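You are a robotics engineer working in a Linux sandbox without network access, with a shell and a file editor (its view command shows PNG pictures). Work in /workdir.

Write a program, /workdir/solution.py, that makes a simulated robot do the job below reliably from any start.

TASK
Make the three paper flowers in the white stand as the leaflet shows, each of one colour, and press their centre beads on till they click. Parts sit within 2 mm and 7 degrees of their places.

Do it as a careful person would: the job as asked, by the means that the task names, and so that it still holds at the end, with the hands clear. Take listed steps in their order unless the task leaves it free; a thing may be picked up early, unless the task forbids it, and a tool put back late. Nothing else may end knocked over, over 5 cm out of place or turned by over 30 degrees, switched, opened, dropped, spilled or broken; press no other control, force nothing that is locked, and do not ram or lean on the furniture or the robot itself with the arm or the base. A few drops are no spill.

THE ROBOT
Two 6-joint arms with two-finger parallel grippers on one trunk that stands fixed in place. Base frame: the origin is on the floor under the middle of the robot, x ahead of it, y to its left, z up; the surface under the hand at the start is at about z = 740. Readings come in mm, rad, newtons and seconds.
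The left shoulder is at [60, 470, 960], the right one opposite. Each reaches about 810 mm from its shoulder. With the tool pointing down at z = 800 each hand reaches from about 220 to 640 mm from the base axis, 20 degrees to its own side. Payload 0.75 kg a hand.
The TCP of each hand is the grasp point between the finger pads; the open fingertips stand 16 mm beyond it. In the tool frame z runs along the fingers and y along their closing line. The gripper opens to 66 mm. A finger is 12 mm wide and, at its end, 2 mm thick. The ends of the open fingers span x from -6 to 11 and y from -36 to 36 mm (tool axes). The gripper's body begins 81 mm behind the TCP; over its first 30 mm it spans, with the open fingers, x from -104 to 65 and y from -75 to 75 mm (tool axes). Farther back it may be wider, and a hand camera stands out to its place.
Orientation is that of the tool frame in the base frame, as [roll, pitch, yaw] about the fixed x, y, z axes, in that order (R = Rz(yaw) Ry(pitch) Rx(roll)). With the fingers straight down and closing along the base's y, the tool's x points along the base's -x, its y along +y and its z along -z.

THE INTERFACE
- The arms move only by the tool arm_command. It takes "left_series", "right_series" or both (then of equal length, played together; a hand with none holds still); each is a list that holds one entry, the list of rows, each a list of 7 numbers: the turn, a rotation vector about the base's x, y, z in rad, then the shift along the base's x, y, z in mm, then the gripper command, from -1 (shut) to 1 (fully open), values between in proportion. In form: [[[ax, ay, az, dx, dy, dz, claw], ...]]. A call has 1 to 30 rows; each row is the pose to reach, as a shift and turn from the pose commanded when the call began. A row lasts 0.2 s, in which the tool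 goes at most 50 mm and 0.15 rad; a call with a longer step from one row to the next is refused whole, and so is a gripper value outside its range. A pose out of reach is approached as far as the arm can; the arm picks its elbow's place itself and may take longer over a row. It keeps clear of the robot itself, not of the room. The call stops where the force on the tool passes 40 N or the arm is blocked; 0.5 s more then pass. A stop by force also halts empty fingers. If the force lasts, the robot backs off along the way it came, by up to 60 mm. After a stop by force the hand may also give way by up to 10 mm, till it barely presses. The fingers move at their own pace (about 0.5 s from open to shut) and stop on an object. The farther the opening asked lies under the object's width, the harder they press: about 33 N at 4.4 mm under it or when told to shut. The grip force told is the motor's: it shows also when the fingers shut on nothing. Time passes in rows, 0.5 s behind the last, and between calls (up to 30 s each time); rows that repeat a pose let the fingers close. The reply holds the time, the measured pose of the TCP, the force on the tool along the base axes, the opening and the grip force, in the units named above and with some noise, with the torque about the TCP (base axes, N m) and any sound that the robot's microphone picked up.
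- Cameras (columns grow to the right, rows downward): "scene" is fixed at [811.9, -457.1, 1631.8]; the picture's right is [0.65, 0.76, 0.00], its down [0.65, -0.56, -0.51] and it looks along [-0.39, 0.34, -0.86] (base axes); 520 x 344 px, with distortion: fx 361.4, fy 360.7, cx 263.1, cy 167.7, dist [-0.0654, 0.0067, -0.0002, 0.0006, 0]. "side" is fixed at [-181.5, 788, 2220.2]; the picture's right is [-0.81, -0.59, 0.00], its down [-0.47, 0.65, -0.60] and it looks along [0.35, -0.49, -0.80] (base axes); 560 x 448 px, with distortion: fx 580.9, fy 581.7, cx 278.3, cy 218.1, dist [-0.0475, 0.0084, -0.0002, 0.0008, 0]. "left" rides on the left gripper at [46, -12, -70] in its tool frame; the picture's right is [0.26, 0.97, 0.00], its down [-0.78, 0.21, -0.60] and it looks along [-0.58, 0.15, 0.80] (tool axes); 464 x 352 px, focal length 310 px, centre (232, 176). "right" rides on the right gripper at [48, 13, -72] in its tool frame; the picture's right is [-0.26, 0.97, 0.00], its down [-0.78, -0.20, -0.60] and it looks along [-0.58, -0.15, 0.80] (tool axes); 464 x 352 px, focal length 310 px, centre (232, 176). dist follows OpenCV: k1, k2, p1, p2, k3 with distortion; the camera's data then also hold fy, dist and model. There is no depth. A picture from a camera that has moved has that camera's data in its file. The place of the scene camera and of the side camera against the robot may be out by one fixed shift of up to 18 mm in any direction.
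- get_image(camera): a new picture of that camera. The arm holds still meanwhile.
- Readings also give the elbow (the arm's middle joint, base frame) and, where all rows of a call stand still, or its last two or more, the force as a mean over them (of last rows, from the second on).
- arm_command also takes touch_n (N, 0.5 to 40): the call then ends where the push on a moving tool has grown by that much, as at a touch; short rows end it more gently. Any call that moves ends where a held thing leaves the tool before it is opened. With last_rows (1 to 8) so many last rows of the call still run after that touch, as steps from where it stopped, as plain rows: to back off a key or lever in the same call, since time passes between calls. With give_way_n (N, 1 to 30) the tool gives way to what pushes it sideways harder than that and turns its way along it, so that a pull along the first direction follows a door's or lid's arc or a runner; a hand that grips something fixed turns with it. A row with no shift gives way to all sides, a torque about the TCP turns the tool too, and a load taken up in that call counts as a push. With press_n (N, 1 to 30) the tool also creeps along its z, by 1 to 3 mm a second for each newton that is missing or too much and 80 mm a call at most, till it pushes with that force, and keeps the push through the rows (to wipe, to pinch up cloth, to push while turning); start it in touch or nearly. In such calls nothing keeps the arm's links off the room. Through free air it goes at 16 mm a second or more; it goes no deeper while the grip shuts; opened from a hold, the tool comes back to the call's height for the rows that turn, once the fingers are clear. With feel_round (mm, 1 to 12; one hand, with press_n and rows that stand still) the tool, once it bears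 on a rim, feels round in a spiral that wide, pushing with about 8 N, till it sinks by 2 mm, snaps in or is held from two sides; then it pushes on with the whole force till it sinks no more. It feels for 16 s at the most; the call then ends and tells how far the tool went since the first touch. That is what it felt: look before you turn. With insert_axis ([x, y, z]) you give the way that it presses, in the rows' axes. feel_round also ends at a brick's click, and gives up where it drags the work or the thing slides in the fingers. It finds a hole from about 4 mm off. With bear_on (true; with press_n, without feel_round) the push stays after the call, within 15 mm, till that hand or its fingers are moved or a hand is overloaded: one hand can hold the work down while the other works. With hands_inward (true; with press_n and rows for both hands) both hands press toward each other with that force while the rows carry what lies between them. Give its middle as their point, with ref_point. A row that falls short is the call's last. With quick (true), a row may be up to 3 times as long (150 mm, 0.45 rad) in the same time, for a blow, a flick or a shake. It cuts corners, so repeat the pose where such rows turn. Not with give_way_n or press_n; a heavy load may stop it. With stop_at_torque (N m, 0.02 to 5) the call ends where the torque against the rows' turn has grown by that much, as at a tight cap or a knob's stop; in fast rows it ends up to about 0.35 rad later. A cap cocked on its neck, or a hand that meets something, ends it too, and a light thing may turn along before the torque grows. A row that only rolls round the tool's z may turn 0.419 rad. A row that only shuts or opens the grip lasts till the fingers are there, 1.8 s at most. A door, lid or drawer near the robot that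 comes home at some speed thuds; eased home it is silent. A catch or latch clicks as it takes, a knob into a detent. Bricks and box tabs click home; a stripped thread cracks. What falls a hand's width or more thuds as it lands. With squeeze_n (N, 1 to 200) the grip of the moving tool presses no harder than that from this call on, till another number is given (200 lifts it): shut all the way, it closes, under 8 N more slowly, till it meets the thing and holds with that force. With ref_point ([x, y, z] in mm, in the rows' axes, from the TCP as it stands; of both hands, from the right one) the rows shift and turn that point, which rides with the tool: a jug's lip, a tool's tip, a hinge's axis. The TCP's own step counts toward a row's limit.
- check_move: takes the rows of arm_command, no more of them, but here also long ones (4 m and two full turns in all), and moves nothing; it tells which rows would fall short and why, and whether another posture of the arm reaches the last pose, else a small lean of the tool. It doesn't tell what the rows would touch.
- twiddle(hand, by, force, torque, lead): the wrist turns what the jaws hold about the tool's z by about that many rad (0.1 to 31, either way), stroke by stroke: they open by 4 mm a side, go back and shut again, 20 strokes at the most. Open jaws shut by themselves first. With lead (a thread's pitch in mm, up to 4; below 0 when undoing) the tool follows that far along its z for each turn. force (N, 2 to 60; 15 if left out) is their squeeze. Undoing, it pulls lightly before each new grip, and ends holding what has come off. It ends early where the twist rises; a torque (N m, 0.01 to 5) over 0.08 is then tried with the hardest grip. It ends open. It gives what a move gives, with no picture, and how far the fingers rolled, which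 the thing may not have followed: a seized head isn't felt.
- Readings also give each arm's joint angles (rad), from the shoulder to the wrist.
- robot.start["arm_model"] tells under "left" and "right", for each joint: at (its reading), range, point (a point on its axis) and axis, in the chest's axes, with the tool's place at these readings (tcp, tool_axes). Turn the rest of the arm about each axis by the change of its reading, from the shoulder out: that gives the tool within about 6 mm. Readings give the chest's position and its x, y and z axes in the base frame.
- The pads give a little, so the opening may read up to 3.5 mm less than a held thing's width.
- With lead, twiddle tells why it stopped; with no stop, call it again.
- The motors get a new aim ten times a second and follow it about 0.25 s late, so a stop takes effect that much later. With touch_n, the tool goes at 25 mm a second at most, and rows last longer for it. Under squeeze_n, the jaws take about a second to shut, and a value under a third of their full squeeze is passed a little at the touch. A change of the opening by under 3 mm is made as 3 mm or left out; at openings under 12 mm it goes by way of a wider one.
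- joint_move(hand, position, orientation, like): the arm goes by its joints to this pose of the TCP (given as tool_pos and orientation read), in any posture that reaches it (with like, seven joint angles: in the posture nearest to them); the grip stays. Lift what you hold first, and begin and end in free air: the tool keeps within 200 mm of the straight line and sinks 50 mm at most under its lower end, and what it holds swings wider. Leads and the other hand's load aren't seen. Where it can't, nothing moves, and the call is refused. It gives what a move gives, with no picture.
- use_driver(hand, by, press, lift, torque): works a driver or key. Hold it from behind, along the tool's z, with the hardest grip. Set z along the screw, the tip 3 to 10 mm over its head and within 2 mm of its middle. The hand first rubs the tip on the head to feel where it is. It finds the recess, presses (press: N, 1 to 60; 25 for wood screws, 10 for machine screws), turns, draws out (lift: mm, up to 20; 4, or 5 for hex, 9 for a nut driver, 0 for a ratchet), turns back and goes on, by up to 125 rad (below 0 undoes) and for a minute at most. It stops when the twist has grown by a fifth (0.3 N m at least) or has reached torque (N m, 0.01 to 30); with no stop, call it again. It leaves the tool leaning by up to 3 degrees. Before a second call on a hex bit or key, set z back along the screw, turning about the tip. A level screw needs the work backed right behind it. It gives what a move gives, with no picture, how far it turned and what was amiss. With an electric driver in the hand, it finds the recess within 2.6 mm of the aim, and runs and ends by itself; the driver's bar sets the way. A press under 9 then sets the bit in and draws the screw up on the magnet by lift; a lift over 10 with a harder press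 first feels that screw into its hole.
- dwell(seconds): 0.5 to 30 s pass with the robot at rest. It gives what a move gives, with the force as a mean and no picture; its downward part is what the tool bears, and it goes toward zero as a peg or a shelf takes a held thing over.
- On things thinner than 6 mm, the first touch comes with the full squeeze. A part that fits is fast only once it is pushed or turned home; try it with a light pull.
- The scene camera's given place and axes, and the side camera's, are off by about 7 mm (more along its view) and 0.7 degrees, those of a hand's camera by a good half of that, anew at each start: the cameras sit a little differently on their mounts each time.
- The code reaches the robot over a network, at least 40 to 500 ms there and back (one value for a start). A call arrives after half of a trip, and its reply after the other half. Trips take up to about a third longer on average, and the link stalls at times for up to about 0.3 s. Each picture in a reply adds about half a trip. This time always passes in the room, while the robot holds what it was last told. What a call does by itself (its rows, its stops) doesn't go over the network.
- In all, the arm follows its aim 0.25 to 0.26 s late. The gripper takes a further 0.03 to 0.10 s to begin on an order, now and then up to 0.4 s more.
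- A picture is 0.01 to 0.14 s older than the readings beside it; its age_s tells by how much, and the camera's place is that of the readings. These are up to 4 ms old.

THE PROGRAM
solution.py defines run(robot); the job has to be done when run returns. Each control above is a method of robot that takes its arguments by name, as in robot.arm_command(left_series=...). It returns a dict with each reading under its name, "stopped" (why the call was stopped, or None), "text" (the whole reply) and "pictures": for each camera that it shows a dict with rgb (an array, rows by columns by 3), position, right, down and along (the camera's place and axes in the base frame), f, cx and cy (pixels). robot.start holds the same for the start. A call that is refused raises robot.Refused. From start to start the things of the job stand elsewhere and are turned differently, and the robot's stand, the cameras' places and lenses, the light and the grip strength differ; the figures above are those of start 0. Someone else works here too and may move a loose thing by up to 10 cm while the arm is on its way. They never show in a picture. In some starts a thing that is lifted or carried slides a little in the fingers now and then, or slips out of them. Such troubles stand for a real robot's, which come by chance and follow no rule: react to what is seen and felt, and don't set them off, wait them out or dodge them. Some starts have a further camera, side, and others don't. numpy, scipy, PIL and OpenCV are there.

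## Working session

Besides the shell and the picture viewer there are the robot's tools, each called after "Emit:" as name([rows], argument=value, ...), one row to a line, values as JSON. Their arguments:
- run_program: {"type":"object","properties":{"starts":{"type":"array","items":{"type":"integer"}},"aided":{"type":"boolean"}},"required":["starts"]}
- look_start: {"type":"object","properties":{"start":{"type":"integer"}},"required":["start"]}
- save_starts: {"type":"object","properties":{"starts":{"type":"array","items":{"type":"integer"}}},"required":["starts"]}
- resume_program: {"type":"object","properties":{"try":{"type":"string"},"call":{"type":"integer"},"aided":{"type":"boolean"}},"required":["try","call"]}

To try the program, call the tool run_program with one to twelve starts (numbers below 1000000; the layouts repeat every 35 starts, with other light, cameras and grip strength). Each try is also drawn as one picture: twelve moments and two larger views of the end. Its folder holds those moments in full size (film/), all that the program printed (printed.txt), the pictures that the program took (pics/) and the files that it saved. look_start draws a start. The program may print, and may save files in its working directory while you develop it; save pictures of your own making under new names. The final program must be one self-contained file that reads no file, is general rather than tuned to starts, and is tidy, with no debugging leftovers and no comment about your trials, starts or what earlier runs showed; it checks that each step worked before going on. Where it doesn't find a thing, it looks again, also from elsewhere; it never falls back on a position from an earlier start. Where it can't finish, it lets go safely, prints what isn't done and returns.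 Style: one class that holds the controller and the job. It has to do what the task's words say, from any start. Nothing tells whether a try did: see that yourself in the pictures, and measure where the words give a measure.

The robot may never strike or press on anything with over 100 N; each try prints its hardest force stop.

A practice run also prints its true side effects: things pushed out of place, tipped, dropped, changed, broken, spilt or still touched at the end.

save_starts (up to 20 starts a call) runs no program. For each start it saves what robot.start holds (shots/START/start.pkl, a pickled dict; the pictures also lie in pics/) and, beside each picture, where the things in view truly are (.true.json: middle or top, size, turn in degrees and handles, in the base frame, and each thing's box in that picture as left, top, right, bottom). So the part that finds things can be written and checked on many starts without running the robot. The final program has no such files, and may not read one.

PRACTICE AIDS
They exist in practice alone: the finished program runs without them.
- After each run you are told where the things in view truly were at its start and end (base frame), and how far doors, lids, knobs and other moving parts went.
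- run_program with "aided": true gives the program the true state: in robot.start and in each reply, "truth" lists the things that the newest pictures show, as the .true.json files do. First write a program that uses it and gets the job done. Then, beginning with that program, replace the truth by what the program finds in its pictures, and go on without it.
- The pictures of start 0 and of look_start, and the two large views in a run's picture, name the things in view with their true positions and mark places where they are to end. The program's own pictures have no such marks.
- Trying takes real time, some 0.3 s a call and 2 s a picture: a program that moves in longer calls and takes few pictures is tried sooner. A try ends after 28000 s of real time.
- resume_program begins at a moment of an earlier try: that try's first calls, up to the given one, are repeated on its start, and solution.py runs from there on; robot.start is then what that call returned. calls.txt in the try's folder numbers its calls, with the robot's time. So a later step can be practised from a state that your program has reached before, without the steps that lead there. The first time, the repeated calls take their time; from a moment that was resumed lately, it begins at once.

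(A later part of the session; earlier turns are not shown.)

```bash
cd /workdir && cat src/a_geometry.py src/b_shapes.py
```

```text
"""Assembles the three paper flowers in their stand.

Lengths are in mm and angles in rad; a pose is a 4 x 4 matrix in the base frame.
"""
from collections import Counter
from itertools import chain
from types import SimpleNamespace as Record

import cv2
import numpy as np
from scipy.optimize import least_squares, linear_sum_assignment
from scipy.spatial import ConvexHull
from scipy.spatial.transform import Rotation

# ---------------------------------------------------------------- the robot

SIDES = ("left", "right")
MIRROR = {"left": 1.0, "right": -1.0}
SHOULDER = {side: np.array([60.0, 470.0 * MIRROR[side], 960.0]) for side in SIDES}
LINKS = np.array([305.85, 300.0, 199.75])
ELBOW_KINK = np.arctan2(59.55, 300)
TOOL_AXES = np.array([[0.0, 0.0, 1.0], [0.0, 1.0, 0.0], [-1.0, 0.0, 0.0]])
UP = np.array([0.0, 0.0, 1.0])
OPEN = 66.0
TABLE_Z = 740.0
BOARD_Z = 748.0
# The joint angles that are used: short of the stops, of a straight elbow and of a straight wrist.
JOINT_LOW = np.array([-2.0, -2.4, 0.36, -2.0, 0.28, -2.98])
JOINT_HIGH = np.array([2.0, -0.175, 2.6, 2.0, 2.12, 2.98])
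# How stiff the joints are, in N m a rad.
STIFFNESS = np.array([43.0, 265.0, 227.0, 10.0, 37.0, 10.0])


def rotation(axis, angle):
    """Rotation matrices about the x (0), y (1) or z (2) axis."""
    angle = np.asarray(angle, float)
    i, j = (axis + 1) % 3, (axis + 2) % 3
    matrix = np.zeros(angle.shape + (3, 3))
    matrix[..., axis, axis] = 1
    matrix[..., i, i] = matrix[..., j, j] = np.cos(angle)
    matrix[..., j, i] = np.sin(angle)
    matrix[..., i, j] = -np.sin(angle)
    return matrix


def turn(vector):
    return Rotation.from_rotvec(vector).as_matrix()


def turn_between(start, end):
    """The rotation vector that takes one pose's orientation to another's."""
    return Rotation.from_matrix(end[:3, :3] @ start[:3, :3].T).as_rotvec()


def frame(position=(0.0, 0.0, 0.0), axes=np.eye(3)):
    position, axes = np.asarray(position, float), np.asarray(axes, float)
    pose = np.zeros(np.broadcast_shapes(position.shape[:-1], axes.shape[:-2]) + (4, 4))
    pose[..., :3, :3], pose[..., :3, 3], pose[..., 3, 3] = axes, position, 1
    return pose


def invert(pose):
    axes = np.swapaxes(pose[..., :3, :3], -1, -2)
    return frame(-(axes @ pose[..., :3, 3:])[..., 0], axes)


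def apply(pose, points):
    points = np.asarray(points, float)
    if points.ndim == 1:
        return pose[..., :3, :3] @ points + pose[..., :3, 3]
    return points @ np.swapaxes(pose[..., :3, :3], -1, -2) + pose[..., None, :3, 3]


def shifted(pose, shift):
    return frame(pose[..., :3, 3] + shift, pose[..., :3, :3])


def length(vectors):
    return np.linalg.norm(vectors, axis=-1)


def unit(vectors):
    return vectors / length(vectors)[..., None]


def wrap(angle, period=2 * np.pi):
    return (angle + period / 2) % period - period / 2


def heading(vector):
    return np.arctan2(vector[..., 1], vector[..., 0])


def leaning(azimuth, tilt):
    """Tool axes with the fingers tilted toward the azimuth and the camera on their upper side."""
    return rotation(2, azimuth) @ rotation(1, -np.asarray(tilt)) @ np.diag([1.0, -1.0, -1.0])


def forward(side, joints, links=LINKS):
    """The tool's pose for waist, shoulder, elbow, forearm roll, wrist pitch and tool roll."""
    q = np.moveaxis(np.asarray(joints, float), -1, 0)
    waist = rotation(2, q[0])
    upper, fore = waist @ rotation(1, q[1]), waist @ rotation(1, q[1] + q[2])
    axes = fore @ rotation(0, q[3]) @ rotation(1, q[4]) @ rotation(0, q[5]) @ TOOL_AXES
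    reach = links[0] * upper[..., 0] + links[1] * fore[..., 0] + links[2] * axes[..., 2]
    return frame(SHOULDER[side] + reach, axes)


def inverse(side, pose, links=LINKS):
    """Joint angles for a pose; one that is out of reach gives a straight elbow."""
    wrist = pose[..., :3, 3] - links[2] * pose[..., :3, 2] - SHOULDER[side]
    cosine = (length(wrist) ** 2 - links[0] ** 2 - links[1] ** 2) / (2 * links[0] * links[1])
    bend = np.arccos(np.clip(cosine, -1, 1))
    rise = (np.arctan2(wrist[..., 2], length(wrist[..., :2]))
            + np.arctan2(links[1] * np.sin(bend), links[0] + links[1] * np.cos(bend)))
    fore = rotation(2, heading(wrist)) @ rotation(1, bend - rise)
    m = np.swapaxes(fore, -1, -2) @ pose[..., :3, :3] @ TOOL_AXES.T
    return np.stack([heading(wrist), -rise, bend, np.arctan2(m[..., 1, 0], -m[..., 2, 0]),
                     np.arccos(np.clip(m[..., 0, 0], -1, 1)), np.arctan2(m[..., 0, 1], m[..., 0, 2])], -1)


def joint_readings(side, q):
    """The robot's own seven joint readings for the six angles used here."""
    sign = -MIRROR[side]
    return [float(a) for a in (sign * q[0], q[1] + np.pi / 2 - ELBOW_KINK, 0, q[2] + ELBOW_KINK,
                               sign * q[3], q[4], sign * q[5])]


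def jacobian(side, joints):
    """How the tool's place (3) and orientation (3) change with each joint."""
    here, nudged = forward(side, joints), forward(side, joints + 1e-5 * np.eye(6))
    turns = Rotation.from_matrix(nudged[:, :3, :3] @ here[:3, :3].T).as_rotvec()
    return np.c_[nudged[:, :3, 3] - here[:3, 3], turns].T / 1e-5


def give_under(side, joints, point, force):
    """By how much the joints fall behind their commands when a point of the tool exerts a force."""
    lever = jacobian(side, joints)
    lever = lever[:3] + np.cross(lever[3:].T, forward(side, joints)[:3, :3] @ point).T
    return force @ lever / 1000 / STIFFNESS


def read_joints(reply, side):
    """The six joint angles, with their coarse steps filled in from the tool's finer position."""
    a, sign = reply[side + "_joint angles"], -MIRROR[side]
    joints = np.array([sign * a[0], a[1] - np.pi / 2 + ELBOW_KINK, a[3] - ELBOW_KINK, sign * a[4], a[5], sign * a[6]])
    gap = reply[side + "_tool_pos"] - forward(side, joints)[:3, 3]
    return joints + np.linalg.pinv(jacobian(side, joints)[:3], 1e-3) @ gap


def strain(joints, slack=0.0):
    """Grows as a posture nears the end of what the arm does well; infinite beyond it and the slack."""
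    spare = np.minimum(joints - JOINT_LOW, JOINT_HIGH - joints) + slack
    cost = np.exp(-np.maximum(spare, 0) / [0.1, 0.04, 0.15, 0.5, 0.15, 0.05]).sum(-1)
    return np.where(spare.min(-1) > 0, cost, np.inf)


def within_reach(side, pose, reach=585.0):
    """The pose, drawn back toward the shoulder till the wrist is within a reach of it."""
    wrist = pose[:3, 3] - LINKS[2] * pose[:3, 2] - SHOULDER[side]
    excess = length(wrist[:2]) - np.sqrt(reach ** 2 - wrist[2] ** 2)
    return shifted(pose, -max(excess, 0) * unit(wrist * [1, 1, 0]))


def joint_loads(side, joints):
    """By how much the arm's weight makes each joint lead its command, and how much friction can add or take."""
    fore = LINKS[1] * np.cos(joints[1] + joints[2])
    wrist = fore + LINKS[0] * np.cos(joints[1])
    sag = [0, 0.0366 * wrist, 0.0247 * fore, 0, 0, 0] - jacobian(side, joints)[2] * [0, 0.0052, 0.0106, 0.032, 0.0233, 0]
    return sag / 1000, np.array([4.5, 2.7 + 0.0208 * wrist, 8.2, 2.0, 2.1, 4.8]) / 1000


def after_friction(joints, commands, band, seconds):
    """Where joints with dry friction come to rest under new commands: the mean and the variance.

    A joint sticks, and only creeps, while its lead over the command is within the band.
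    """
    middle, half = band.mean(0), (band[1] - band[0]) / 2
    pull = joints - commands - middle
    slips = 0.5 + 0.5 * np.tanh((np.abs(pull) - 1.2 * half) / (0.05 * half + 0.0014))
    stuck, slid = pull * np.exp(-seconds / 20), np.sign(pull) * half * np.exp(-max(seconds - 1.2, 0) / 20)
    scatter = np.array([1.1, 1.5, 2.2, 1.0, 1.2, 1.5]) / 1000
    return (commands + middle + stuck + slips * (slid - stuck),
            slips * scatter ** 2 + slips * (1 - slips) * (slid - stuck) ** 2)

# ---------------------------------------------------------------- the parts

# Each colour's hue (degrees) and least strength in the plane of log(red / green) and log(blue / green).
TINTS = {"purple": (66, 0.17), "pink": (24, 0.16), "yellow": (-78, 0.31), "green": (-125, 0.25),
         "wood": (-48, 0.2), "brown": (-39, 0.22)}
COLOURS = ("pink", "yellow", "purple")
SIXTH = np.pi / 3
STAND_Z = 787.0
CARD_Z = 756.0
BOARD_HALF = (140.0, 125.0)
STAND_HALF = (105.0, 34.0)
PEGS = (((-88, 0, 88), (-82, 0, 82)), ((-44, 26, 96), (0,)))
PITCH = 70.0
RECESS = 3.0
STEM = 126.0
SHOULDER_Z = 100.0
BLOCK = 22.0


def ring(radius, height, x=0.0, count=24):
    angles = np.arange(count) * 2 * np.pi / count
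    return np.stack([x + radius * np.cos(angles), radius * np.sin(angles), np.full(count, float(height))], 1)


def rings(*profile):
    return np.concatenate([ring(radius, height) for radius, height in profile])


def box_corners(xs, ys, zs):
    return np.array([(x, y, z) for x in xs for y in ys for z in zs], float)


def balls(points, radius):
    return np.c_[points, np.full(len(points), float(radius))]


def make_shape(solids, sheets=(), holes=(), **facts):
    """A silhouette model: convex solids, thin sheets (polygons) and holes (pairs of rings).

    Its balls (x, y, z, radius), given among the facts, stand for it as an obstacle.
    """
    pieces = [*solids, *sheets, *(rim for hole in holes for rim in hole)]
    points = np.concatenate(pieces)
    low, high = points.min(0), points.max(0)
    return Record(points=points, hull=points[ConvexHull(points).vertices], cuts=np.cumsum([len(piece) for piece in pieces])[:-1],
                  solids=len(solids), sheets=len(sheets), centre=(low + high) / 2, size=float((high - low).max()), **facts)


def petal_shape(radii, half_angles, heights, hub):
    """Six petals, the first along x, round a hub with a hole."""
    sheets = []
    for k in range(6):
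        angles = k * SIXTH + np.outer(half_angles, np.linspace(-1, 1, 5))
        grid = np.stack([radii[:, None] * np.cos(angles), radii[:, None] * np.sin(angles),
                         np.broadcast_to(heights[:, None], angles.shape)], -1)
        sheets += [np.concatenate([inner, outer[::-1]]) for inner, outer in zip(grid, grid[1:])]
    body = np.r_[balls(ring(radii[-1] - 2, heights[-1] - 2, count=30), 2),
                 balls(ring(radii[4] - 2, heights[4] - 1, count=18), 2), balls(ring(4, 3, count=3), 3)]
    return make_shape([rings((7, 0), (7, hub))], sheets, [(ring(2.95, 0), ring(2.95, hub))],
                      radius=radii[-1], height=max(heights[-1], hub), hub=hub, balls=body)


def cup_shape(radius, height, foot, curve, slit, corner, bluntness, bulge):
    t = np.array([0, .2, .4, .58, .7, .8, .88, .94, .98, 1])
    radii = 6.5 + (radius - 6.5) * (t + bulge * t * (1 - t))
    gap = np.interp(t, [0, corner], [slit, slit / 4])
    rounding = np.sqrt(np.clip(1 - np.clip((t - corner) / (1 - corner), 0, 1) ** bluntness, 0, 1))
    return petal_shape(radii, (SIXTH / 2 - gap / 2 / radii) * rounding, foot + (height - foot) * t ** curve, 5.0)


def collar_shape():
    t = np.array([0, .15, .3, .5, .65, .78, .87, .94, .98, 1])
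    along = 6.5 + 20.5 * t
    across = 6.62 * np.clip(np.sin(np.pi * (0.07 + 0.93 * t)), 0, 1) ** 0.47
    return petal_shape(np.hypot(along, across), np.arctan2(across, along), 6 + 1.8 * t ** 2, 7.8)


def bead_shape(radius=7.5, waist=11.0, height=18.5):
    dome = [(radius * np.cos(a), waist + (height - waist) * np.sin(a)) for a in np.linspace(0, 1.45, 7)]
    return make_shape([rings((radius - 0.2, 0), (radius, 0.4), *dome)], radius=radius, height=height,
                      balls=balls(box_corners([0], [0], [6.5, 11.5]), 8))


def stem_shape():
    """The green stalk; its wooden pin counts as an obstacle only."""
    solids = [rings((3.1, 0), (3.5, 0.5), (3.5, 92)), rings((3.5, 92), (7, SHOULDER_Z - 0.5), (7, SHOULDER_Z))]
    body = np.r_[balls(box_corners([0], [0], np.arange(3, STEM, 6)), 3.7), [[0, 0, SHOULDER_Z - 3, 7]]]
    return make_shape(solids, radius=3.5, height=STEM, balls=body)


def card_shape():
    holes = [(ring(5.5, 0, x), ring(5.5, 3, x)) for x in (-PITCH, 0, PITCH)]
    return make_shape([box_corners((-98, 98), (-27, 27), (0, 3))], holes=holes, radius=27.0, height=3.0,
                      balls=balls(box_corners(np.linspace(-95, 95, 25), np.linspace(-24, 24, 5), [0]), 3.5))


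def stand_shape():
    """The stand, with its origin in the middle of its top."""
    xs, ys, zs = np.linspace(-101, 101, 26), np.linspace(-30, 30, 9), (-4, -16, -28, -40)
    body = np.r_[box_corners(xs, ys[[0, -1]], zs), box_corners(xs[[0, -1]], ys[1:-1], zs), box_corners(xs[1:-1:2], ys[2:-2:2], [-4])]
    return make_shape([box_corners((-105, 105), (-34, 34), (-1, 0))], balls=balls(body, 4.5))


SHAPES = {
    "stand": stand_shape(),
    "card": card_shape(),
    "stem": stem_shape(),
    "bead": bead_shape(),
    "collar": collar_shape(),
    "large": cup_shape(28.0, 13, 2.08, 2.04, 2.0, 0.48, 4.07, 0.60),
    "middle": cup_shape(21.5, 13, 1.77, 2.01, 1.1, 0.51, 3.47, 0.55),
    "small": cup_shape(15.5, 12, 2.45, 2.34, 1.0, 0.58, 3.51, 0.47),
}
CUPS = ("large", "middle", "small")


def as_balls(kind, pose):
    body = SHAPES[kind].balls
    return np.c_[apply(pose, body[:, :3]), body[:, 3]]


def finger_shape(opening, roots=True):
    """Both fingers in the tool frame: a wedge each, and the block that it grows from."""
    pieces = [np.r_[box_corners((-1.4, 8.7), (0, 0.2), (16,)), box_corners((-18.9, 18.7), (4.5, 22.1), (-34,))]]
    if roots:
        pieces.append(np.r_[box_corners((-15, 20), (7, 37), (-32,)), box_corners((-15, 29), (7, 37), (-52,))])
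    return make_shape([(piece + [0, opening / 2, 0]) * [1, sign, 1] for piece in pieces for sign in (1, -1)])


# The hand behind the fingers, as boxes (x from, x to, half width, z from, z to): slides, camera, bracket, wrist.
HAND_BOXES = ((-32, 32, 75, -115, -78), (20, 68, 36, -115, -60), (-106, -20, 26, -142, -88), (-45, 45, 50, -245, -111))


def hand_gap(points, opening):
    """At least how far points, given in the tool frame, lie from the hand."""
    x, y, z = points[..., 0], np.abs(points[..., 1]), points[..., 2]
    back, out = 16 - z, y - opening / 2
    gap = np.max([-back, back - 52, 0.98 * (x - 8.7 - 0.2 * back), 0.94 * (-1.4 - 0.35 * back - x),
                  -out, 0.92 * (out - 2 - 0.41 * back)], 0)
    for x0, x1, half, z0, z1 in ((-19, 29, opening / 2 + 37, -80, -32), *HAND_BOXES):
        beyond = np.maximum([np.maximum(x0 - x, x - x1), y - half, np.maximum(z0 - z, z - z1)], 0)
        gap = np.minimum(gap, np.sqrt((beyond ** 2).sum(0)))
    return gap


def hand_corners(opening):
    boxes = ((-19, 29, opening / 2 + 37, -80, -32), *HAND_BOXES)
    return np.concatenate([box_corners((x0, x1), (-half, half), (z0, z1)) for x0, x1, half, z0, z1 in boxes])


def finger_ends(opening):
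    """Corners of the two fingertips and of the fingers a little way up."""
    corners = np.r_[box_corners((-1.4, 8.7), (0, 2), (16,)), box_corners((-4.9, 10.7), (0, 6), (6,))] + [0, opening / 2, 0]
    return np.r_[corners, corners * [1, -1, 1]]


def pinch_point(tilt, depth):
    """The middle of the fingers' faces at a height above their lowest corner, in the frame of the tilted tool."""
    outline = np.array([[-18.9, 0, -34], [-1.4, 0, 16], [8.7, 0, 16], [18.7, 0, -34], [-18.9, 0, -34]])
    heights = outline @ leaning(0, tilt)[2]
    heights -= heights.min() + depth
    return np.mean([a + (b - a) * ha / (ha - hb)
                    for a, b, ha, hb in zip(outline, outline[1:], heights, heights[1:]) if ha * hb < 0], 0)


def pinches(places, spins, tilts, depths, lie=np.eye(4)):
    """Tool poses in the frame of a part that lies a certain way, each with a cost.

    Places (x and z), spins and tilts (degrees), and depths (of the fingertips under the place) map to costs.
    """
    return [(invert(lie) @ frame([x, 0, z], leaning(np.radians(spin), np.radians(tilt)))
             @ frame(-pinch_point(np.radians(tilt), depth)), places[x, z] + spins[spin] + tilts[tilt] + depths[depth])
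            for x, z in places for spin in spins for tilt in tilts for depth in depths]


def petal_pinches(height, spins, depths):
    """Grasps across a cup or collar: the usual ones, and some with the very fingertips for a part that leans."""
    tilts = {30: 0, 23: 0.15, 34: 0.1, 38: 0.25, 15: 0.6, 43: 0.6, 50: 1.2, 5: 1.5, 60: 2.5, -10: 3}
    return pinches({(0, height): 0}, spins, tilts, depths) + [
        (frame(height * UP, leaning(np.radians(spin), np.radians(tilt))) @ frame([-3.6, 0, -11.5]), spins[spin] + 2 + abs(tilt - 40) / 30)
        for spin in spins for tilt in (-40, -25, 45, 55, 65, 75, 85, 95)]


def grasp_table(width, gape, squeeze, turns, upright, lying=()):
    """The ways to hold a part, which looks the same so many times in a full turn."""
    poses, costs = map(np.array, zip(*upright, *lying))
    return Record(width=width, gape=gape, squeeze=squeeze, poses=poses, costs=costs,
                  lying=np.arange(len(costs)) >= len(upright),
                  symmetry=frame(axes=rotation(2, np.arange(turns) * 2 * np.pi / turns)))


ON_SIDE = frame(axes=rotation(1, np.pi / 2))
SIDE_TILTS = {-50: 0.3, -42: 0.1, -33: 0, -22: 0, 0: 0, 20: 0, 32: 0, 42: 0.1, 50: 0.4}
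GRASPS = {
    "card": grasp_table(54, OPEN, 6, 2, pinches(
        {(x, 1.5): (x / 40) ** 2 for x in (0, 25, -25, 50, -50, 75, -75)}, {0: 0},
        {20: 0, 10: 0.1, 30: 0.1, 0: 0.4, 38: 0.5, 45: 1.2, -15: 1, -30: 1.5, -42: 2}, {3.5: 0, 0.8: 4})),
    "stem": grasp_table(7, 36, 8, 24, pinches({(0, 79): 0}, {0: 0}, {55: 0, 48: 0.3, 62: 0.4}, {5: 0}),
                        pinches({(78, 0): 0}, {0: 0, 180: 0}, SIDE_TILTS, {4.3: 0}, ON_SIDE)),
    "bead": grasp_table(15, 30, 15, 24,
                        pinches({(0, 10): 0}, {0: 0}, {30: 0, 22: 0.2, 38: 0.2, 12: 0.7, 45: 0.8, 53: 2.0}, {4: 0}),
                        pinches({(8, 0): 0, (10, 0): 0.4}, {0: 0, 180: 0}, SIDE_TILTS, {4.5: 0}, ON_SIDE)),
    "collar": grasp_table(54, OPEN, 5, 6, petal_pinches(7.3, {30: 0}, {4.5: 0, 3: 1})),
    **{kind: grasp_table(2 * SHAPES[kind].radius, min(2 * SHAPES[kind].radius + 14, OPEN), 5, 6,
                         petal_pinches(SHAPES[kind].height - 1, {30: 0, 0: 0.1, 15: 1, 45: 1}, {7: 0, 4: 0.7}))
       for kind in CUPS},
}

# The parts of a flower in the leaflet's order: height over the stem's foot, turn from the stand's row,
# and how far over that height the part is let go.
STACK = {"stem": (0.0, 0.0, 0.0), "collar": (100.0, SIXTH / 2, 3.0), "large": (107.8, 0.0, 4.0),
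         "middle": (110.8, SIXTH / 2, 7.0), "small": (113.8, 0.0, 7.5), "bead": (116.8, 0.0, 0.0)}
# Each flower's colour, its place along the stand's row, which runs to the robot's left, and its hole's depth.
FLOWERS = (("pink", PITCH, 39.0), ("purple", -PITCH, 39.0), ("yellow", 0.0, 21.0))
ROUND = ("stem", "bead")
NAMES = {"card": "card", "stem": "stem", "collar": "collar", "bead": "bead", **{kind: kind + " cup" for kind in CUPS}}
# How deep a stem is led into its hole, how far over the table a part is let go, and the cost of one more grasp.
ENTRY = 14.0
DROP = 1.5
RELAY = 5.0
TRIES_PER_GRASP = 3
# The force with which a fingertip bears on the card, in N.
NUDGE = 2.0
# The share of a part's outline that may disagree with a close picture.
FAIR_MISS = {"card": 0.15, "stem": 0.3, "bead": 0.25, "collar": 0.18, **dict.fromkeys(CUPS, 0.15)}


def side_axes(kind, direction):
    """The axes of a stem or bead that lies on its side, with its top toward a direction."""
    return rotation(2, direction) @ rotation(1, np.pi / 2 - 0.035 * (kind == "stem"))


def leans_at(kind, rest):
    """The leans from which a part falls into a rest."""
    return np.radians([0] if rest[2, 2] < 0.5 or kind in ("card", "stem") else [0, -12, 12, -23, 23] + [-38, 38] * (kind != "bead"))
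```

```bash
cd /workdir && cat src/c1_vision.py
```

```text
# ---------------------------------------------------------------- seeing

def blur(image, sigma):
    return cv2.GaussianBlur(np.asarray(image, np.float32), (0, 0), sigma)


def grow(mask, pixels):
    """Widens a mask by so many pixels, or narrows it if that is below zero."""
    disc = cv2.getStructuringElement(cv2.MORPH_ELLIPSE, (2 * abs(pixels) + 1,) * 2)
    return (cv2.dilate if pixels > 0 else cv2.erode)(mask.astype(np.uint8), disc) > 0


def white_of(pictures):
    """The colour of the brightest neutral things in some pictures, where they aren't overexposed."""
    pixels = np.concatenate([cv2.blur(rgb.astype(np.float32), (5, 5))[~grow(rgb.max(2) > 250, 3)] for rgb in pictures])
    floor = pixels.min(1)
    return np.median(pixels[floor >= np.percentile(floor, 95)], 0)


def colour_mask(shot, colour):
    """Pixels of one hue, whatever their brightness."""
    if colour not in shot.masks:
        smooth = blur(shot.image, 0.8) + 0.015
        red, blue = np.log(smooth[..., 0] / smooth[..., 1]), np.log(smooth[..., 2] / smooth[..., 1])
        hue, least = np.radians(TINTS[colour][0]), TINTS[colour][1]
        strength = red * np.cos(hue) + blue * np.sin(hue)
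        stray = np.abs(blue * np.cos(hue) - red * np.sin(hue))
        shot.masks[colour] = ((strength > least) & (stray < 0.04 + 0.24 * strength)
                              & (smooth.max(2) > 0.08) & shot.clear)
    return shot.masks[colour]


def blobs(mask, least):
    """The mask's connected patches, each as an array of (column, row)."""
    count, labels = cv2.connectedComponents(grow(grow(mask, 1), -1).astype(np.uint8))
    sizes = np.bincount(labels.ravel(), minlength=count)
    return [np.argwhere(labels == k)[:, ::-1].astype(float) for k in range(1, count) if sizes[k] >= least]


def project(shot, points):
    local = apply(invert(shot.pose), points)
    return local[..., :2] / np.maximum(local[..., 2:], 5.0) * shot.focal + shot.centre


def rays(shot, pixels):
    flat = (np.asarray(pixels, float) - shot.centre) / shot.focal
    return np.concatenate([flat, np.ones_like(flat[..., :1])], -1) @ shot.pose[:3, :3].T


def on_level(shot, pixels, height):
    """Where the pixels' rays meet a level plane."""
    eye, ways = shot.pose[:3, 3], rays(shot, pixels)
    return eye + ways * ((height - eye[2]) / np.minimum(ways[..., 2], -0.05))[..., None]


def scale_at(shot, point):
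    """Pixels a millimetre at a point."""
    return shot.focal / max(apply(invert(shot.pose), point)[2], 5.0)


def window(shot, points, margin):
    """The part of the picture round some points, as left, top, right, bottom."""
    pixels, size = project(shot, points), shot.image.shape[1::-1]
    low = np.clip(pixels.min(0) - margin, 0, size).astype(int)
    return (*low, *np.clip(pixels.max(0) + margin + 1, 0, size).astype(int))


def crop(image, box):
    return image[box[1]:box[3], box[0]:box[2]]


def render(shot, shape, pose, box, sigma=1.0):
    """How much of each pixel in the box the shape covers."""
    size, fine = (box[2] - box[0], box[3] - box[1]), 3
    pixels = ((project(shot, apply(pose, shape.points)) - box[:2] + 0.5) * fine - 0.5) * 16
    pieces = np.split(np.round(pixels).astype(np.int32), shape.cuts)
    canvas = np.zeros((size[1] * fine, size[0] * fine), np.uint8)
    for piece in pieces[:shape.solids]:
        cv2.fillConvexPoly(canvas, cv2.convexHull(piece), 255, 8, 4)
    for piece in pieces[shape.solids:shape.solids + shape.sheets]:
        cv2.fillPoly(canvas, [piece], 255, 8, 4)
    rims = pieces[shape.solids + shape.sheets:]
    for pair in zip(rims[::2], rims[1::2]):
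        area, common = cv2.intersectConvexConvex(*(cv2.convexHull(rim.astype(np.float32)) for rim in pair))
        if area > 0:
            cv2.fillConvexPoly(canvas, np.round(common).astype(np.int32), 0, 8, 4)
    return blur(cv2.resize(canvas, size, interpolation=cv2.INTER_AREA), sigma) / 255


def unmix(image, model, clear):
    """Each pixel's share of the thing's colour against the colour beside it, and how sure that is."""
    def local_colour(where):
        weight = (where & clear).astype(np.float32)
        return blur(image * weight[..., None], 2.5) / (blur(weight, 2.5)[..., None] + 1e-6), blur(weight, 2.5) > 0.01

    (inner, has_inner), (outer, has_outer) = local_colour(model > 0.88), local_colour(model < 0.06)
    ii, io, oo = (inner * inner).sum(2), (inner * outer).sum(2), (outer * outer).sum(2)
    pi, po = (image * inner).sum(2), (image * outer).sum(2)
    slack = 2e-3 * ii * oo / (ii + oo + 1e-6) + 1e-5
    ii, io, oo, pi, po = ii + slack, io + slack, oo + slack, pi + slack, po + slack
    own, other = np.maximum(pi * oo - po * io, 0), np.maximum(po * ii - pi * io, 0)
    contrast = (ii * oo - io * io) / np.maximum(ii, oo)
    return own / (own + other + 1e-12), contrast / (contrast + 0.03 ** 2) * (has_inner & has_outer & clear)


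def fit(shape, colours, pose, shots, trust=(30.0, 30.0, 0.6, 1.0), stages=(3.0, 1.5, 0, 0)):
    """Moves a shape till its outline matches the pictures.

    A stage above zero matches the colour masks blurred by so many pixels, a zero the fine edges.
    Trust is the expected error of the given pose: place and height (mm), tilt and spin (rad).
    Returns the pose and the share of the outline's area that still disagrees.
    """
    first, miss = pose, 9.0
    stiffness = np.diag(1 / np.repeat(trust, (2, 1, 2, 1)) ** 2)

    def moved(start, step):
        axes = start[:3, :3] @ turn(step[3:])
        return frame(apply(start, shape.centre) + step[:3] - axes @ shape.centre, axes)

    for stage in stages:
        sigma, views = max(stage, 1.0), []
        for shot in shots:
            box = window(shot, apply(pose, shape.points), 6 + 3 * stage)
            if min(box[2] - box[0], box[3] - box[1]) < 10:
                continue
            clear = crop(shot.clear, box)
            mask = crop(np.any([colour_mask(shot, colour) for colour in colours], 0), box)
            if stage:
                seen, weight = blur(mask, sigma) / (blur(clear, sigma) + 1e-6), clear.astype(np.float32)
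            else:
                seen, weight = unmix(crop(shot.image, box), render(shot, shape, pose, box), clear)
            views.append((shot, box, seen, weight, mask))
        if not views:
            return pose, 9.0
        pixel = sigma / scale_at(views[0][0], apply(pose, shape.centre))
        probes = np.diag([0.6 * pixel] * 3 + [2.5 * pixel / shape.size] * 3)
        for _ in range(4 if stage else 2):
            gone = np.r_[apply(pose, shape.centre) - apply(first, shape.centre),
                         first[:3, :3].T @ turn_between(first, pose)]
            normal, pull = stiffness.copy(), -stiffness @ gone
            for shot, box, seen, weight, _ in views:
                error = seen - render(shot, shape, pose, box, sigma)
                slopes = np.array([(render(shot, shape, moved(pose, probe), box, sigma)
                                    - render(shot, shape, moved(pose, -probe), box, sigma)).ravel() / (2 * probe.sum())
                                   for probe in probes])
                weighted = slopes * (4 * sigma * weight / (1 + (error / 0.4) ** 2)).ravel()
                normal += weighted @ slopes.T
                pull += weighted @ error.ravel()
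            step = np.linalg.solve(normal, pull)
            step /= max(1.0, length(step[3:]) / 0.3)
            pose = moved(pose, step)
            if (np.abs(step) < 0.3 * probes.diagonal()).all():
                break
    wrong = total = 0.0
    for shot, box, _, _, mask in views:
        model, clear = render(shot, shape, pose, box), crop(shot.clear, box)
        near = grow(model > 0.5, 4) & clear
        wrong += np.clip(np.abs(blur(mask, 1.0) - model) * 2 - 0.5, 0, 1)[near].sum()
        total += model[clear].sum()
    return pose, wrong / total if total > 20 else 9.0


def refit(kind, colour, pose, shots, reach=3.0):
    """Fits a part near its known pose; it keeps its height and tilt unless the pictures clearly tell otherwise."""
    shape, spin = SHAPES[kind], 1e-4 if kind in ROUND else 0.2
    free, free_miss = fit(shape, [colour], pose, shots, (reach, 3, 0.15, spin), (reach + 1, 2, 0, 0))
    start = frame([*apply(free, shape.centre)[:2], apply(pose, shape.centre)[2]], pose[:3, :3]) @ frame(-shape.centre)
    start = start @ frame(axes=rotation(2, (pose[:3, :3].T @ turn_between(pose, free))[2]))
    kept, kept_miss = fit(shape, [colour], start, shots, (2, 1e-3, 1e-4, spin), (1.5, 0, 0))
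    changed = abs((apply(free, shape.centre) - apply(kept, shape.centre))[2]) > 2.5 or free[:3, 2] @ pose[:3, 2] < 0.996
    return (free, free_miss) if changed and free_miss < kept_miss - 0.01 else (kept, kept_miss)


def petal_guesses(shot, colour):
    """Flat-lying cups or collars that could explain the patches of one colour."""
    guesses = []
    for pixels in blobs(colour_mask(shot, colour), 60):
        spots = on_level(shot, pixels, BOARD_Z + 6)
        middle = spots.mean(0)
        offsets = (spots - middle)[:, :2]
        radii = length(offsets)
        reach = np.percentile(radii, 97) * 1.03
        if not 10 < reach < 38:
            continue
        outer = radii > 0.75 * reach
        spin = np.angle((radii[outer] ** 4 * np.exp(6j * heading(offsets[outer]))).sum()) / 6
        kinds = ["collar"] if colour == "green" else sorted(CUPS, key=lambda k: abs(np.log(SHAPES[k].radius / reach)))
        guesses.append((kinds[0], frame(middle - 6 * UP, rotation(2, spin))))
    return guesses


def sample(image, pixels, outside=0):
    """The image's values at the pixels."""
    columns, rows = np.moveaxis(np.round(np.clip(pixels, -9, 9999)).astype(int), -1, 0)
    inside = (columns >= 0) & (columns < image.shape[1]) & (rows >= 0) & (rows < image.shape[0])
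    values = image[np.where(inside, rows, 0), np.where(inside, columns, 0)]
    values[~inside] = outside
    return values


def shown(shot, shape, pose):
    """The share of a shape that is in the picture and not behind a finger."""
    return sample(shot.clear, project(shot, apply(pose, shape.points))).mean()


def without(shot, *bodies):
    """The same picture with the convex hulls of some sets of points left out."""
    hidden = np.zeros(shot.clear.shape, np.uint8)
    for points in bodies:
        if apply(invert(shot.pose), points)[:, 2].max() > 5:
            cv2.fillConvexPoly(hidden, cv2.convexHull(np.round(project(shot, points)).astype(np.int32)), 1)
    clear = shot.clear & (hidden == 0)
    return Record(**{**vars(shot), "clear": clear, "masks": {name: mask & clear for name, mask in shot.masks.items()}})
```

```bash
cd /workdir && cat src/c2_find.py
```

```text
# ---------------------------------------------------------------- finding things

# The table is mapped on a level grid, with x along the rows and y along the columns.
CELL = 2.0
GRID = np.stack(np.meshgrid(np.arange(200, 841, CELL), np.arange(-560, 561, CELL), indexing="ij"), -1)


def from_above(shots, picture_of, height):
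    """What each picture shows at the grid's points at one height; NaN where it doesn't show them."""
    views = []
    for shot in shots:
        to_world = np.array([[0, CELL, GRID[0, 0, 0]], [CELL, 0, GRID[0, 0, 1]], [0, 0, height], [0, 0, 1]])
        lens = np.array([[shot.focal, 0, shot.centre[0]], [0, shot.focal, shot.centre[1]], [0, 0, 1]])
        picture = np.where(shot.clear, picture_of(shot), np.nan).astype(np.float32)
        views.append(cv2.warpPerspective(picture, lens @ invert(shot.pose)[:3] @ to_world, GRID.shape[1::-1],
                                         flags=cv2.WARP_INVERSE_MAP | cv2.INTER_LINEAR, borderValue=np.nan))
    return np.array(views)


def mean_view(shots, picture_of, height):
    """The mean of the views from above; it fades to zero where few pictures see."""
    views = from_above(shots, picture_of, height)
    return (np.nansum(views, 0) / (np.isfinite(views).sum(0) + 0.25)).astype(np.float32)


def votes(shots, colour, height):
    return mean_view(shots, lambda shot: colour_mask(shot, colour), height)


def edge_view(shots, height):
    """The slopes, along x and y, of how much the table looks like white board."""
    def whiteness(shot):
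        logs = np.log(blur(shot.image, 1.0) + 0.03)
        return logs[..., 0] - 0.5 * logs[..., 1]

    views = from_above(shots, whiteness, height)
    slopes = [np.clip(np.gradient(views, axis=axis), -0.05, 0.05) / 0.05 for axis in (1, 2)]
    return [(np.nansum(slope, 0) / (np.isfinite(slope).sum(0) + 0.5)).astype(np.float32) for slope in slopes]


def best_match(maps, pattern, reach, angles, allowed=True):
    """The level pose at which a pattern, a function of its own coordinates and its angle, fits the maps best."""
    steps = np.arange(-(reach // CELL), reach // CELL + 1) * CELL
    offsets = np.stack(np.meshgrid(steps, steps, indexing="ij"), -1)

    def attempt(angle):
        kernels = pattern(*np.moveaxis(offsets @ rotation(2, angle)[:2, :2], -1, 0), angle)
        score = sum(cv2.filter2D(values, -1, np.float32(kernel), borderType=cv2.BORDER_CONSTANT)
                    for values, kernel in zip(maps, kernels))
        cell = np.unravel_index(np.argmax(np.where(allowed, score, -np.inf)), score.shape)
        return score[cell], angle, cell

    coarse = max(map(attempt, angles))[1]
    score, angle, cell = max(map(attempt, coarse + (angles[1] - angles[0]) * np.linspace(-0.6, 0.6, 7)))
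    return score, frame([*GRID[cell], 0], rotation(2, angle))


def outline_pattern(half_u, half_v):
    """The inward slopes along the edges of a bright rectangle."""
    def pattern(u, v, angle):
        along_u = -np.sign(u) * np.exp(-((np.abs(u) - half_u) / 3) ** 2) * (np.abs(v) < half_v)
        along_v = -np.sign(v) * np.exp(-((np.abs(v) - half_v) / 3) ** 2) * (np.abs(u) < half_u)
        total = np.abs(along_u).sum() + np.abs(along_v).sum()
        return np.tensordot(rotation(2, angle)[:2, :2], [along_u, along_v], 1) / total
    return pattern


def card_pattern(u, v, _):
    beyond = np.maximum(np.abs(u) - 98, np.abs(v) - 27)
    inside, border = beyond < 0, (beyond > 0) & (beyond < 6)
    return [inside / inside.sum() - 0.5 * border / border.sum()]


def find_boards(shots):
    slopes, angles = edge_view(shots, BOARD_Z), np.radians(np.arange(-15, 16, 1.5))
    found = [best_match(slopes, outline_pattern(*BOARD_HALF), 190, angles, GRID[..., 1] * MIRROR[side] > 100)
             for side in SIDES]
    return [pose for _, pose in found]


def find_easel(shots):
    """The middle of the leaflet's lower edge, with x pointing into it."""
    def pattern(u, v, angle):
        edge = np.exp(-(u / 4) ** 2) * (np.abs(v) < 205)
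        return np.multiply.outer([np.cos(angle), np.sin(angle)], edge / edge.sum())

    allowed = (GRID[..., 0] > 600) & (np.abs(GRID[..., 1]) < 200)
    return best_match(edge_view(shots, TABLE_Z + 3), pattern, 210, np.radians(np.arange(-30, 31, 1.5)), allowed)[1]


def easel_body(easel):
    """The corners of the space that the leaflet and its prop take up."""
    return apply(easel, np.r_[box_corners((-3, 190), (-215, 215), [TABLE_Z]), box_corners((125, 145), (-215, 215), [1005])])


def find_card(shots, height, allowed=True):
    """The pose of the card's upper face if it lies level at that height, else None."""
    score, pose = best_match([votes(shots, "green", height)], card_pattern, 112, np.radians(np.arange(0, 180, 4)), allowed)
    return shifted(pose, height * UP) if score > 0.45 else None


def dots(shot, size):
    """How much darker each pixel is than its surroundings, for spots up to a size in pixels."""
    grey = blur(shot.image.mean(2), 0.7)
    around = cv2.morphologyEx(grey, cv2.MORPH_CLOSE, cv2.getStructuringElement(cv2.MORPH_ELLIPSE, (size | 1,) * 2))
    return 1 - grey / (around + 1e-3)


def find_bare_stand(shots, allowed=True):
    """The stand by its three holes and its outline."""
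    def holes(shot):
        return dots(shot, int(16 * shot.focal / (shot.pose[2, 3] - STAND_Z)))

    def pattern(u, v, angle):
        spots = sum(np.exp(-((u - k * PITCH) ** 2 + v ** 2) / 3 ** 2) for k in (-1, 0, 1))
        plain = (np.abs(u) < 95) & (np.abs(v) < 22)
        return [spots / spots.sum() - 3 * plain / plain.sum(), *outline_pattern(*STAND_HALF)(u, v, angle)]

    maps = [mean_view(shots, holes, STAND_Z - 3), *edge_view(shots, STAND_Z)]
    score, pose = best_match(maps, pattern, 116, np.radians(np.arange(0, 180, 3)), allowed)
    return shifted(pose, STAND_Z * UP) if score > 0.35 else None


def find_dressed_stand(shots, allowed):
    """The stand by the card in it, of which the flowers may hide much."""
    def covered(shot):
        return np.any([colour_mask(shot, colour) for colour in COLOURS], 0)

    bare = [Record(**{**vars(shot), "clear": shot.clear & ~grow(covered(shot), 2), "masks": {}}) for shot in shots]
    return find_card(bare, STAND_Z, allowed)


def peaks(values, least, apart, most):
    """The places of a map's highest peaks."""
    values, places = values.copy(), []
    while values.max() > least and len(places) < most:
        places.append(GRID[np.unravel_index(np.argmax(values), values.shape)])
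        values[length(GRID - places[-1]) < apart] = 0
    return places


def best_views(shots, shape, pose, count=3):
    """The pictures that show the most of a shape, largest."""
    worth = [shown(shot, shape, pose) ** 4 * scale_at(shot, pose[:3, 3]) for shot in shots]
    return [shots[k] for k in np.argsort(worth)[::-1][:count] if shown(shots[k], shape, pose) > 0.5]


def resting(shape, place, axes, floor):
    """The pose of a shape with its middle over a place and its lowest point on the floor."""
    pose = frame([*place[:2], 0] - axes @ shape.centre, axes)
    return shifted(pose, (floor - lowest(shape, pose)) * UP)


def lowest(shape, pose):
    return apply(pose, shape.points)[:, 2].min()


def lying_guesses(kind):
    """Rounds of orientations that a loose part may have, the likeliest first."""
    quarters = np.arange(4) * np.pi / 2
    if kind == "bead":
        return [[np.eye(3), *(rotation(2, quarters + 0.4) @ rotation(1, np.pi / 2))]]
    if kind == "stem":
        return [rotation(2, np.arange(16) * np.pi / 8) @ rotation(1, np.pi / 2)]
    spins = rotation(2, np.arange(3) * SIXTH / 3)
    return [spins, [rotation(2, a) @ rotation(1, 0.6) @ spin for a in quarters for spin in spins[:2]]]


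def fit_loose(kinds, colour, place, floor, shots):
    """The best fit, as (miss, kind, pose), of a part that lies near a place, any way round."""
    shape = SHAPES[kinds[0]]
    views = best_views(shots, shape, resting(shape, place, lying_guesses(kinds[0])[0][0], floor))
    trust = (8.0, 8.0, 0.6, 1e-3 if kinds[0] in ROUND else 1.0)
    best = 9.0, None, None
    for doubt, guesses in zip((0.0, 0.01), lying_guesses(kinds[0])):
        if not views or best[0] < 0.08 or 0.7 < best[0] < 9:
            break
        tries = [(*fit(SHAPES[kind], [colour], resting(SHAPES[kind], place, axes, floor), views[:2], trust, (2.5,)), kind)
                 for kind in kinds for axes in guesses]
        for pose, _, kind in sorted(tries, key=lambda attempt: attempt[1])[:3 if kinds[0] in ROUND else 2]:
            pose, miss = fit(SHAPES[kind], [colour], pose, views, trust, (1.2, 0))
            if miss + doubt < best[0] and -12 < lowest(SHAPES[kind], pose) - floor < 17:
                best = miss + doubt, kind, pose
    return best


def find_loose(shots, colour, kinds, floor, allowed):
    """Parts of one colour, one for each of the kinds, that lie at about a floor's height, as (kind, pose)."""
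    found, kinds = [], list(kinds)
    seen = votes(shots, colour, floor + 7) * allowed
    for _ in range(len(kinds) + 3):
        likely = blur(seen, 2) - blur(seen, 9) if "bead" in kinds else blur(seen, 7 / CELL)
        if not kinds or likely.max() < 0.1:
            break
        place = GRID[np.unravel_index(np.argmax(likely), likely.shape)]
        miss, kind, pose = fit_loose(sorted(set(kinds)), colour, place, floor, shots)
        print('loose', colour, place, kind, round(float(miss), 3))  # DEBUG
        seen[length(GRID - place) < 12] = 0
        if miss < (0.3 if kind in ROUND else 0.2):
            found.append((kind, pose))
            kinds.remove(kind)
            for *spot, _, radius in as_balls(kind, pose):
                seen[length(GRID - spot) < radius + 8] = 0
    return found


def plainness(shots):
    """For each point of the grid, how far the table round it is bare and flat."""
    def smoothness(shot):
        slopes = np.array(np.gradient(np.log(blur(shot.image, 1.0) + 0.03), axis=(0, 1)))
        return 1 - np.minimum(np.sqrt((slopes ** 2).sum((0, 3))) / 0.08, 1)

    plain = np.pad(mean_view(shots, smoothness, (TABLE_Z + BOARD_Z) / 2) > 0.6, 1)
    return CELL * cv2.distanceTransform(plain.astype(np.uint8), cv2.DIST_L2, 5)[1:-1, 1:-1]


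def on_grid(values, points):
    """A map's values under some points."""
    return sample(values, (points[..., 1::-1] - GRID[0, 0, ::-1]) / CELL)


def block_under(foot):
    return foot[:3, 3] * [1, 1, 0] + box_corners((-12, 12), (-12, 12), (BOARD_Z, BOARD_Z + BLOCK))


def find_standing_stems(shots):
    """Stems that stand in their blocks."""
    shaft = np.mean([votes(shots, "green", BOARD_Z + height) for height in (35, 50, 65, 80, 92)], 0)
    block = blur(votes(shots, "wood", BOARD_Z + BLOCK - 4), 3)
    seen = (blur(shaft, 0.7) - blur(shaft, 4)) * (block > 0.15)
    return [frame([*place, BOARD_Z]) for place in peaks(seen, 0.28, 25, 3)]


def logs_at(shot, points):
    """The logarithms of the colours that a picture shows at an array of points."""
    if "logs" not in vars(shot):
        shot.logs = np.log(blur(shot.image, 0.5) + 0.03)
    pixels = project(shot, points).astype(np.float32)
    return cv2.remap(shot.logs, pixels[..., 0], pixels[..., 1], cv2.INTER_LINEAR, borderMode=cv2.BORDER_REPLICATE)


def in_clear(shot, points):
    return sample(shot.clear, project(shot, points))


def woodenness(logs):
    """How much logarithms of colours look like the pins' pale wood, from 0 to 1."""
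    red, blue = logs[..., 0] - logs[..., 1], logs[..., 2] - logs[..., 1]
    strength, stray = 0.47 * red - 0.88 * blue, 0.88 * red + 0.47 * blue
    return (np.exp(-(stray / (0.05 + 0.15 * np.abs(strength))) ** 2)
            * np.clip(np.minimum(strength - 0.02, 0.7 - strength) / 0.08, 0, 1))


def greenness(logs):
    """How much logarithms of colours look like the card, a stem or a collar, from 0 to 1."""
    red, blue = logs[..., 0] - logs[..., 1], logs[..., 2] - logs[..., 1]
    strength, stray = -0.62 * red - 0.78 * blue, 0.78 * red - 0.62 * blue
    return np.exp(-(stray / (0.08 + 0.4 * np.abs(strength))) ** 4) * np.clip((strength - 0.1) / 0.25, 0, 1)


def search(score, guess, reach, step, axes=np.eye(3)):
    """The place with the best score within a reach, along each of three axes, of a guess; and that score."""
    for spans, stride in ((np.array(reach), step), (np.minimum(reach, 1.2 * step), step / 5)):
        steps = np.meshgrid(*(np.arange(-count, count + 1) * stride for count in np.round(spans / stride)))
        places = guess + np.stack(steps, -1).reshape(-1, 3) @ axes.T
        scores = np.concatenate([score(part[:, None]) for part in np.array_split(places, len(places) // 9000 + 1)])
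        guess = places[np.argmax(scores)]
    return guess, scores.max()


def find_hole(shot, guess, reach):
    """The middle of a countersunk hole of the bare stand within reach of a guess, at the guess's height, or None."""
    def rim(places, radius, sunk):
        inner, outer = (places + ring(radius + step, -sunk, count=32) for step in (-0.35, 0.35))
        return (np.tanh((logs_at(shot, outer) - logs_at(shot, inner)).mean(-1) / 0.15) * in_clear(shot, outer)).mean(1)

    place, score = search(lambda places: rim(places, 4.1, 0.9) + 0.7 * rim(places, 5.15, 0), guess, (reach, reach, 0), 0.4)
    print('hole score', score.round(2))  # DEBUG
    return place if score > 0.5 else None


def find_card_hole(shot, guess, reach):
    """The middle of a hole of the stand under the card, within reach of a guess and at its height, or None."""
    way = guess - shot.pose[:3, 3]
    walled = np.clip(ring(RECESS, 0, count=32) @ way / -way[2] - 0.2, 0, 1)

    def rim(places):
        rims = [places + ring(radius, height, count=32) for height in (RECESS, 0) for radius in (5.2, 6.1)]
        within, card, floor, wall = (logs_at(shot, points) for points in rims)
        upper = np.tanh(length(card - within) / 0.7) + np.maximum(greenness(card) - greenness(within), 0)
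        lower = np.tanh((floor - wall).mean(-1) / 0.7)
        return ((upper * greenness(card) + walled * lower) * in_clear(shot, rims[1])).mean(1)

    place, score = search(rim, guess, (reach, reach, 0), 0.4)
    print('card hole score', score.round(2))  # DEBUG
    if score < 0.5:
        return None
    bore = find_hole(shot, place, 0.4)
    return place if bore is None else bore


def find_pin(shot, guess, reach):
    """The middle of a pin's top within reach of a guess, at the guess's height, or None."""
    far = np.clip(1.3 + 3 * ring(1, 0, count=32) @ unit((guess - shot.pose[:3, 3]) * [1, 1, 0]), 0, 1)

    def tip(places):
        rims = [places + ring(radius, -sunk, count=32) for radius, sunk in ((1.0, 0.0), (2.1, 0.7), (2.9, 1.0), (3.5, 1.0))]
        top, inner, outer, beyond = (logs_at(shot, rim) for rim in rims)
        edge = np.tanh(length(outer - inner) / 0.35) * in_clear(shot, rims[2])
        wooden = np.maximum(woodenness(top), np.clip(top.min(-1) / 0.1 + 0.5, 0, 1)).mean(1) + woodenness(inner).mean(1)
        return (edge * (0.25 + far * (1 - woodenness(beyond)))).sum(1) / (0.25 + far).sum() * np.sqrt(wooden / 2)

    place, score = search(tip, guess, (reach, reach, 0), 0.35)
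    print('pin score', score.round(2))  # DEBUG
    return place if score > 0.5 else None


def fit_edges(shot, outline, strength, moved, doubts, reaches, start=0.0):
    """Moves an outline onto the strongest edges near it, round by round, each with its reach in pixels.

    outline(pose) gives points and their outward ways; strength(inner, outer) rates the edge between points;
    moved(x) gives the pose for some offsets, which are expected to stay within their doubts.
    Returns the pose, how well each point found its edge (0 to 1), and the offsets.
    """
    x = np.zeros(len(doubts)) + start
    for reach in reaches:
        points, outward = outline(moved(x))
        slopes = project(shot, points + 0.5 * outward) - project(shot, points - 0.5 * outward)
        pixel = (outward / length(slopes)[:, None])[:, None]
        steps = np.arange(-reach, reach + 0.01, 0.1)
        lines = points[:, None] + steps[:, None] * pixel
        strengths = strength(lines - 1.3 * pixel, lines + 1.3 * pixel)
        best = np.argmax(strengths * (1 - 0.3 * (steps / reach) ** 2), 1)
        crests = np.maximum(strengths - 0.7 * strengths[np.arange(len(best)), best][:, None], 0) * (np.abs(steps - steps[best, None]) < 2)
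        edges = project(shot, points) + unit(slopes) * ((crests @ steps) / (crests.sum(1) + 1e-9))[:, None]
        weights = np.clip(strengths.max(1) / 0.25 - 0.3, 0, 1)

        def gaps(x):
            return ((project(shot, outline(moved(x))[0]) - edges) * unit(slopes)).sum(1)

        def misfits(x):
            return np.r_[gaps(x) * weights / max(0.4, reach / 6), x / doubts]

        x = least_squares(misfits, x, loss="cauchy", x_scale=doubts, ftol=1e-3).x
    return moved(x), weights * np.exp(-(gaps(x) / 0.9) ** 2), x


def find_rim(shot, guess):
    """The stand's pose, from above and near a guess, by the outer edge of its white rim; or None."""
    points = np.r_[box_corners(np.linspace(-96, 96, 33), (-34, 34), [0]), box_corners((-105, 105), np.linspace(-26, 26, 12), [0])]
    outward = np.sign(points) * (np.abs(points) > (100, 30, 0))

    def strength(inner, outer):
        way = unit(outer - inner)
        rim = np.minimum(logs_at(shot, inner).mean(-1), logs_at(shot, inner - 2.5 * way).mean(-1) + 0.1)
        return 1.5 * (rim - logs_at(shot, outer).mean(-1)) * in_clear(shot, outer + way) * in_clear(shot, inner - 3 * way)

    pose, found, _ = fit_edges(shot, lambda pose: (apply(pose, points), outward @ pose[:3, :3].T), strength,
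                               lambda x: shifted(guess, x[:3]) @ frame(axes=rotation(2, x[3])), (9, 9, 4, 0.1), (16, 8, 3, 2))
    sides = found[:66].reshape(-1, 2).sum(0)
    print('rim', sides.round(1), found[66:].sum().round(1))  # DEBUG
    return pose if sides.min() > 5 and found[66:].sum() > 3 else None


# Bands of a stem's outline as seen from above it: heights, radius, and angles from its right side toward the eye.
STEM_OUTLINE = np.concatenate([box_corners(*band) for band in (
    (np.linspace(3, 62, 16), [3.5], (0, np.pi)), ([0.4], [3.45], np.linspace(0.12, 0.88, 9) * np.pi),
    ([SHOULDER_Z], [6.92], np.linspace(-0.25, 1.25, 32) * np.pi), (np.linspace(105, 124, 10), [2.48], (0, np.pi)),
    ([STEM - 0.7], [2.48], np.linspace(1.15, 1.85, 10) * np.pi))])


def find_held_stem(shot, guess):
    """The pose of a stem that stands in the fingers, near a guess, or None. Its foot may be behind a finger."""
    heights, radii, angles = STEM_OUTLINE.T[..., None]
    along = guess[:3, 2]
    side = unit(np.cross(shot.tool[:3, 1], along))
    axes = np.stack([side, np.cross(along, side), along], 1)
    pinch = guess[:3, 3] + along * ((apply(shot.tool, FINGERTIPS - 8 * UP) - guess[:3, 3]) @ along)

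    def moved(x):
        swing = turn(axes[:, :2] @ x[3:])
        return frame(pinch + axes @ x[:3] + swing @ (guess[:3, 3] - pinch), swing @ guess[:3, :3])

    def outline(pose):
        right = unit(np.cross(pose[:3, 2], shot.pose[:3, 3] - pose[:3, 3]))
        outward = np.cos(angles) * right + np.sin(angles) * np.cross(right, pose[:3, 2])
        return pose[:3, 3] + heights * pose[:3, 2] + radii * outward, outward

    def strength(inner, outer):
        within, beyond = logs_at(shot, inner), logs_at(shot, outer)
        shaded = np.clip((beyond - within).min(-1) / 0.4, 0, 1) * (heights > 25) * (heights < SHOULDER_Z)
        own = np.where(radii < 3, woodenness(within), np.maximum(greenness(within), shaded))
        shows = np.where(heights < SHOULDER_Z, in_clear(shot, outer), sample(np.ones_like(shot.clear), project(shot, outer)))
        return length(beyond - within) * own * shows

    def shoulder(places):
        inner, outer = (logs_at(shot, places + ring(radius, 0, count=24) @ axes.T) for radius in (6.1, 7.9))
        return (np.tanh(length(outer - inner) / 0.7) * greenness(inner)).mean(1)

    top = search(shoulder, apply(guess, (SHOULDER_Z + 6) * UP), (11, 2, 13), 1.0, axes)[0]
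    doubts, tries = np.array([1.5, 1.0, 3.0, 0.03, 0.025]), []
    for pivot in (0.0, 0.07, -0.07, 0.16, -0.16, 0.28, -0.28):
        shift = (top - apply(moved(np.array([0, 0, 0, 0, pivot])), SHOULDER_Z * UP)) @ axes
        pose, found, x = fit_edges(shot, outline, strength, moved, doubts, (9, 5, 2.5, 2), np.r_[shift, 0, pivot])
        tries.append((found.sum() - np.log1p((x / doubts) ** 2).sum(), pose, found))
    _, pose, found = max(tries, key=lambda attempt: attempt[0])
    print('stem found', *(part.sum().round(1) for part in np.split(found, [32, 41, 73, 93])))  # DEBUG
    on_shoulder = heights[:, 0] == SHOULDER_Z
    return pose if found[on_shoulder].sum() > 14 and found[~on_shoulder].sum() > 9 else None


def stalk_view(shot, pose, *clutter):
    """A picture made fit for matching a stem's green part: its shoulder counts even before the fingers, its pin doesn't."""
    everything = Record(**{**vars(shot), "clear": np.ones_like(shot.clear), "masks": {}})
    shoulder = ~without(everything, apply(pose, ring(10, SHOULDER_Z))).clear
    everything.clear = without(shot, *clutter).clear | (shoulder & ~grow(shot.clear, 5))
    return without(everything, apply(pose, rings((3.3, SHOULDER_Z), (3.5, STEM + 1))))
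```

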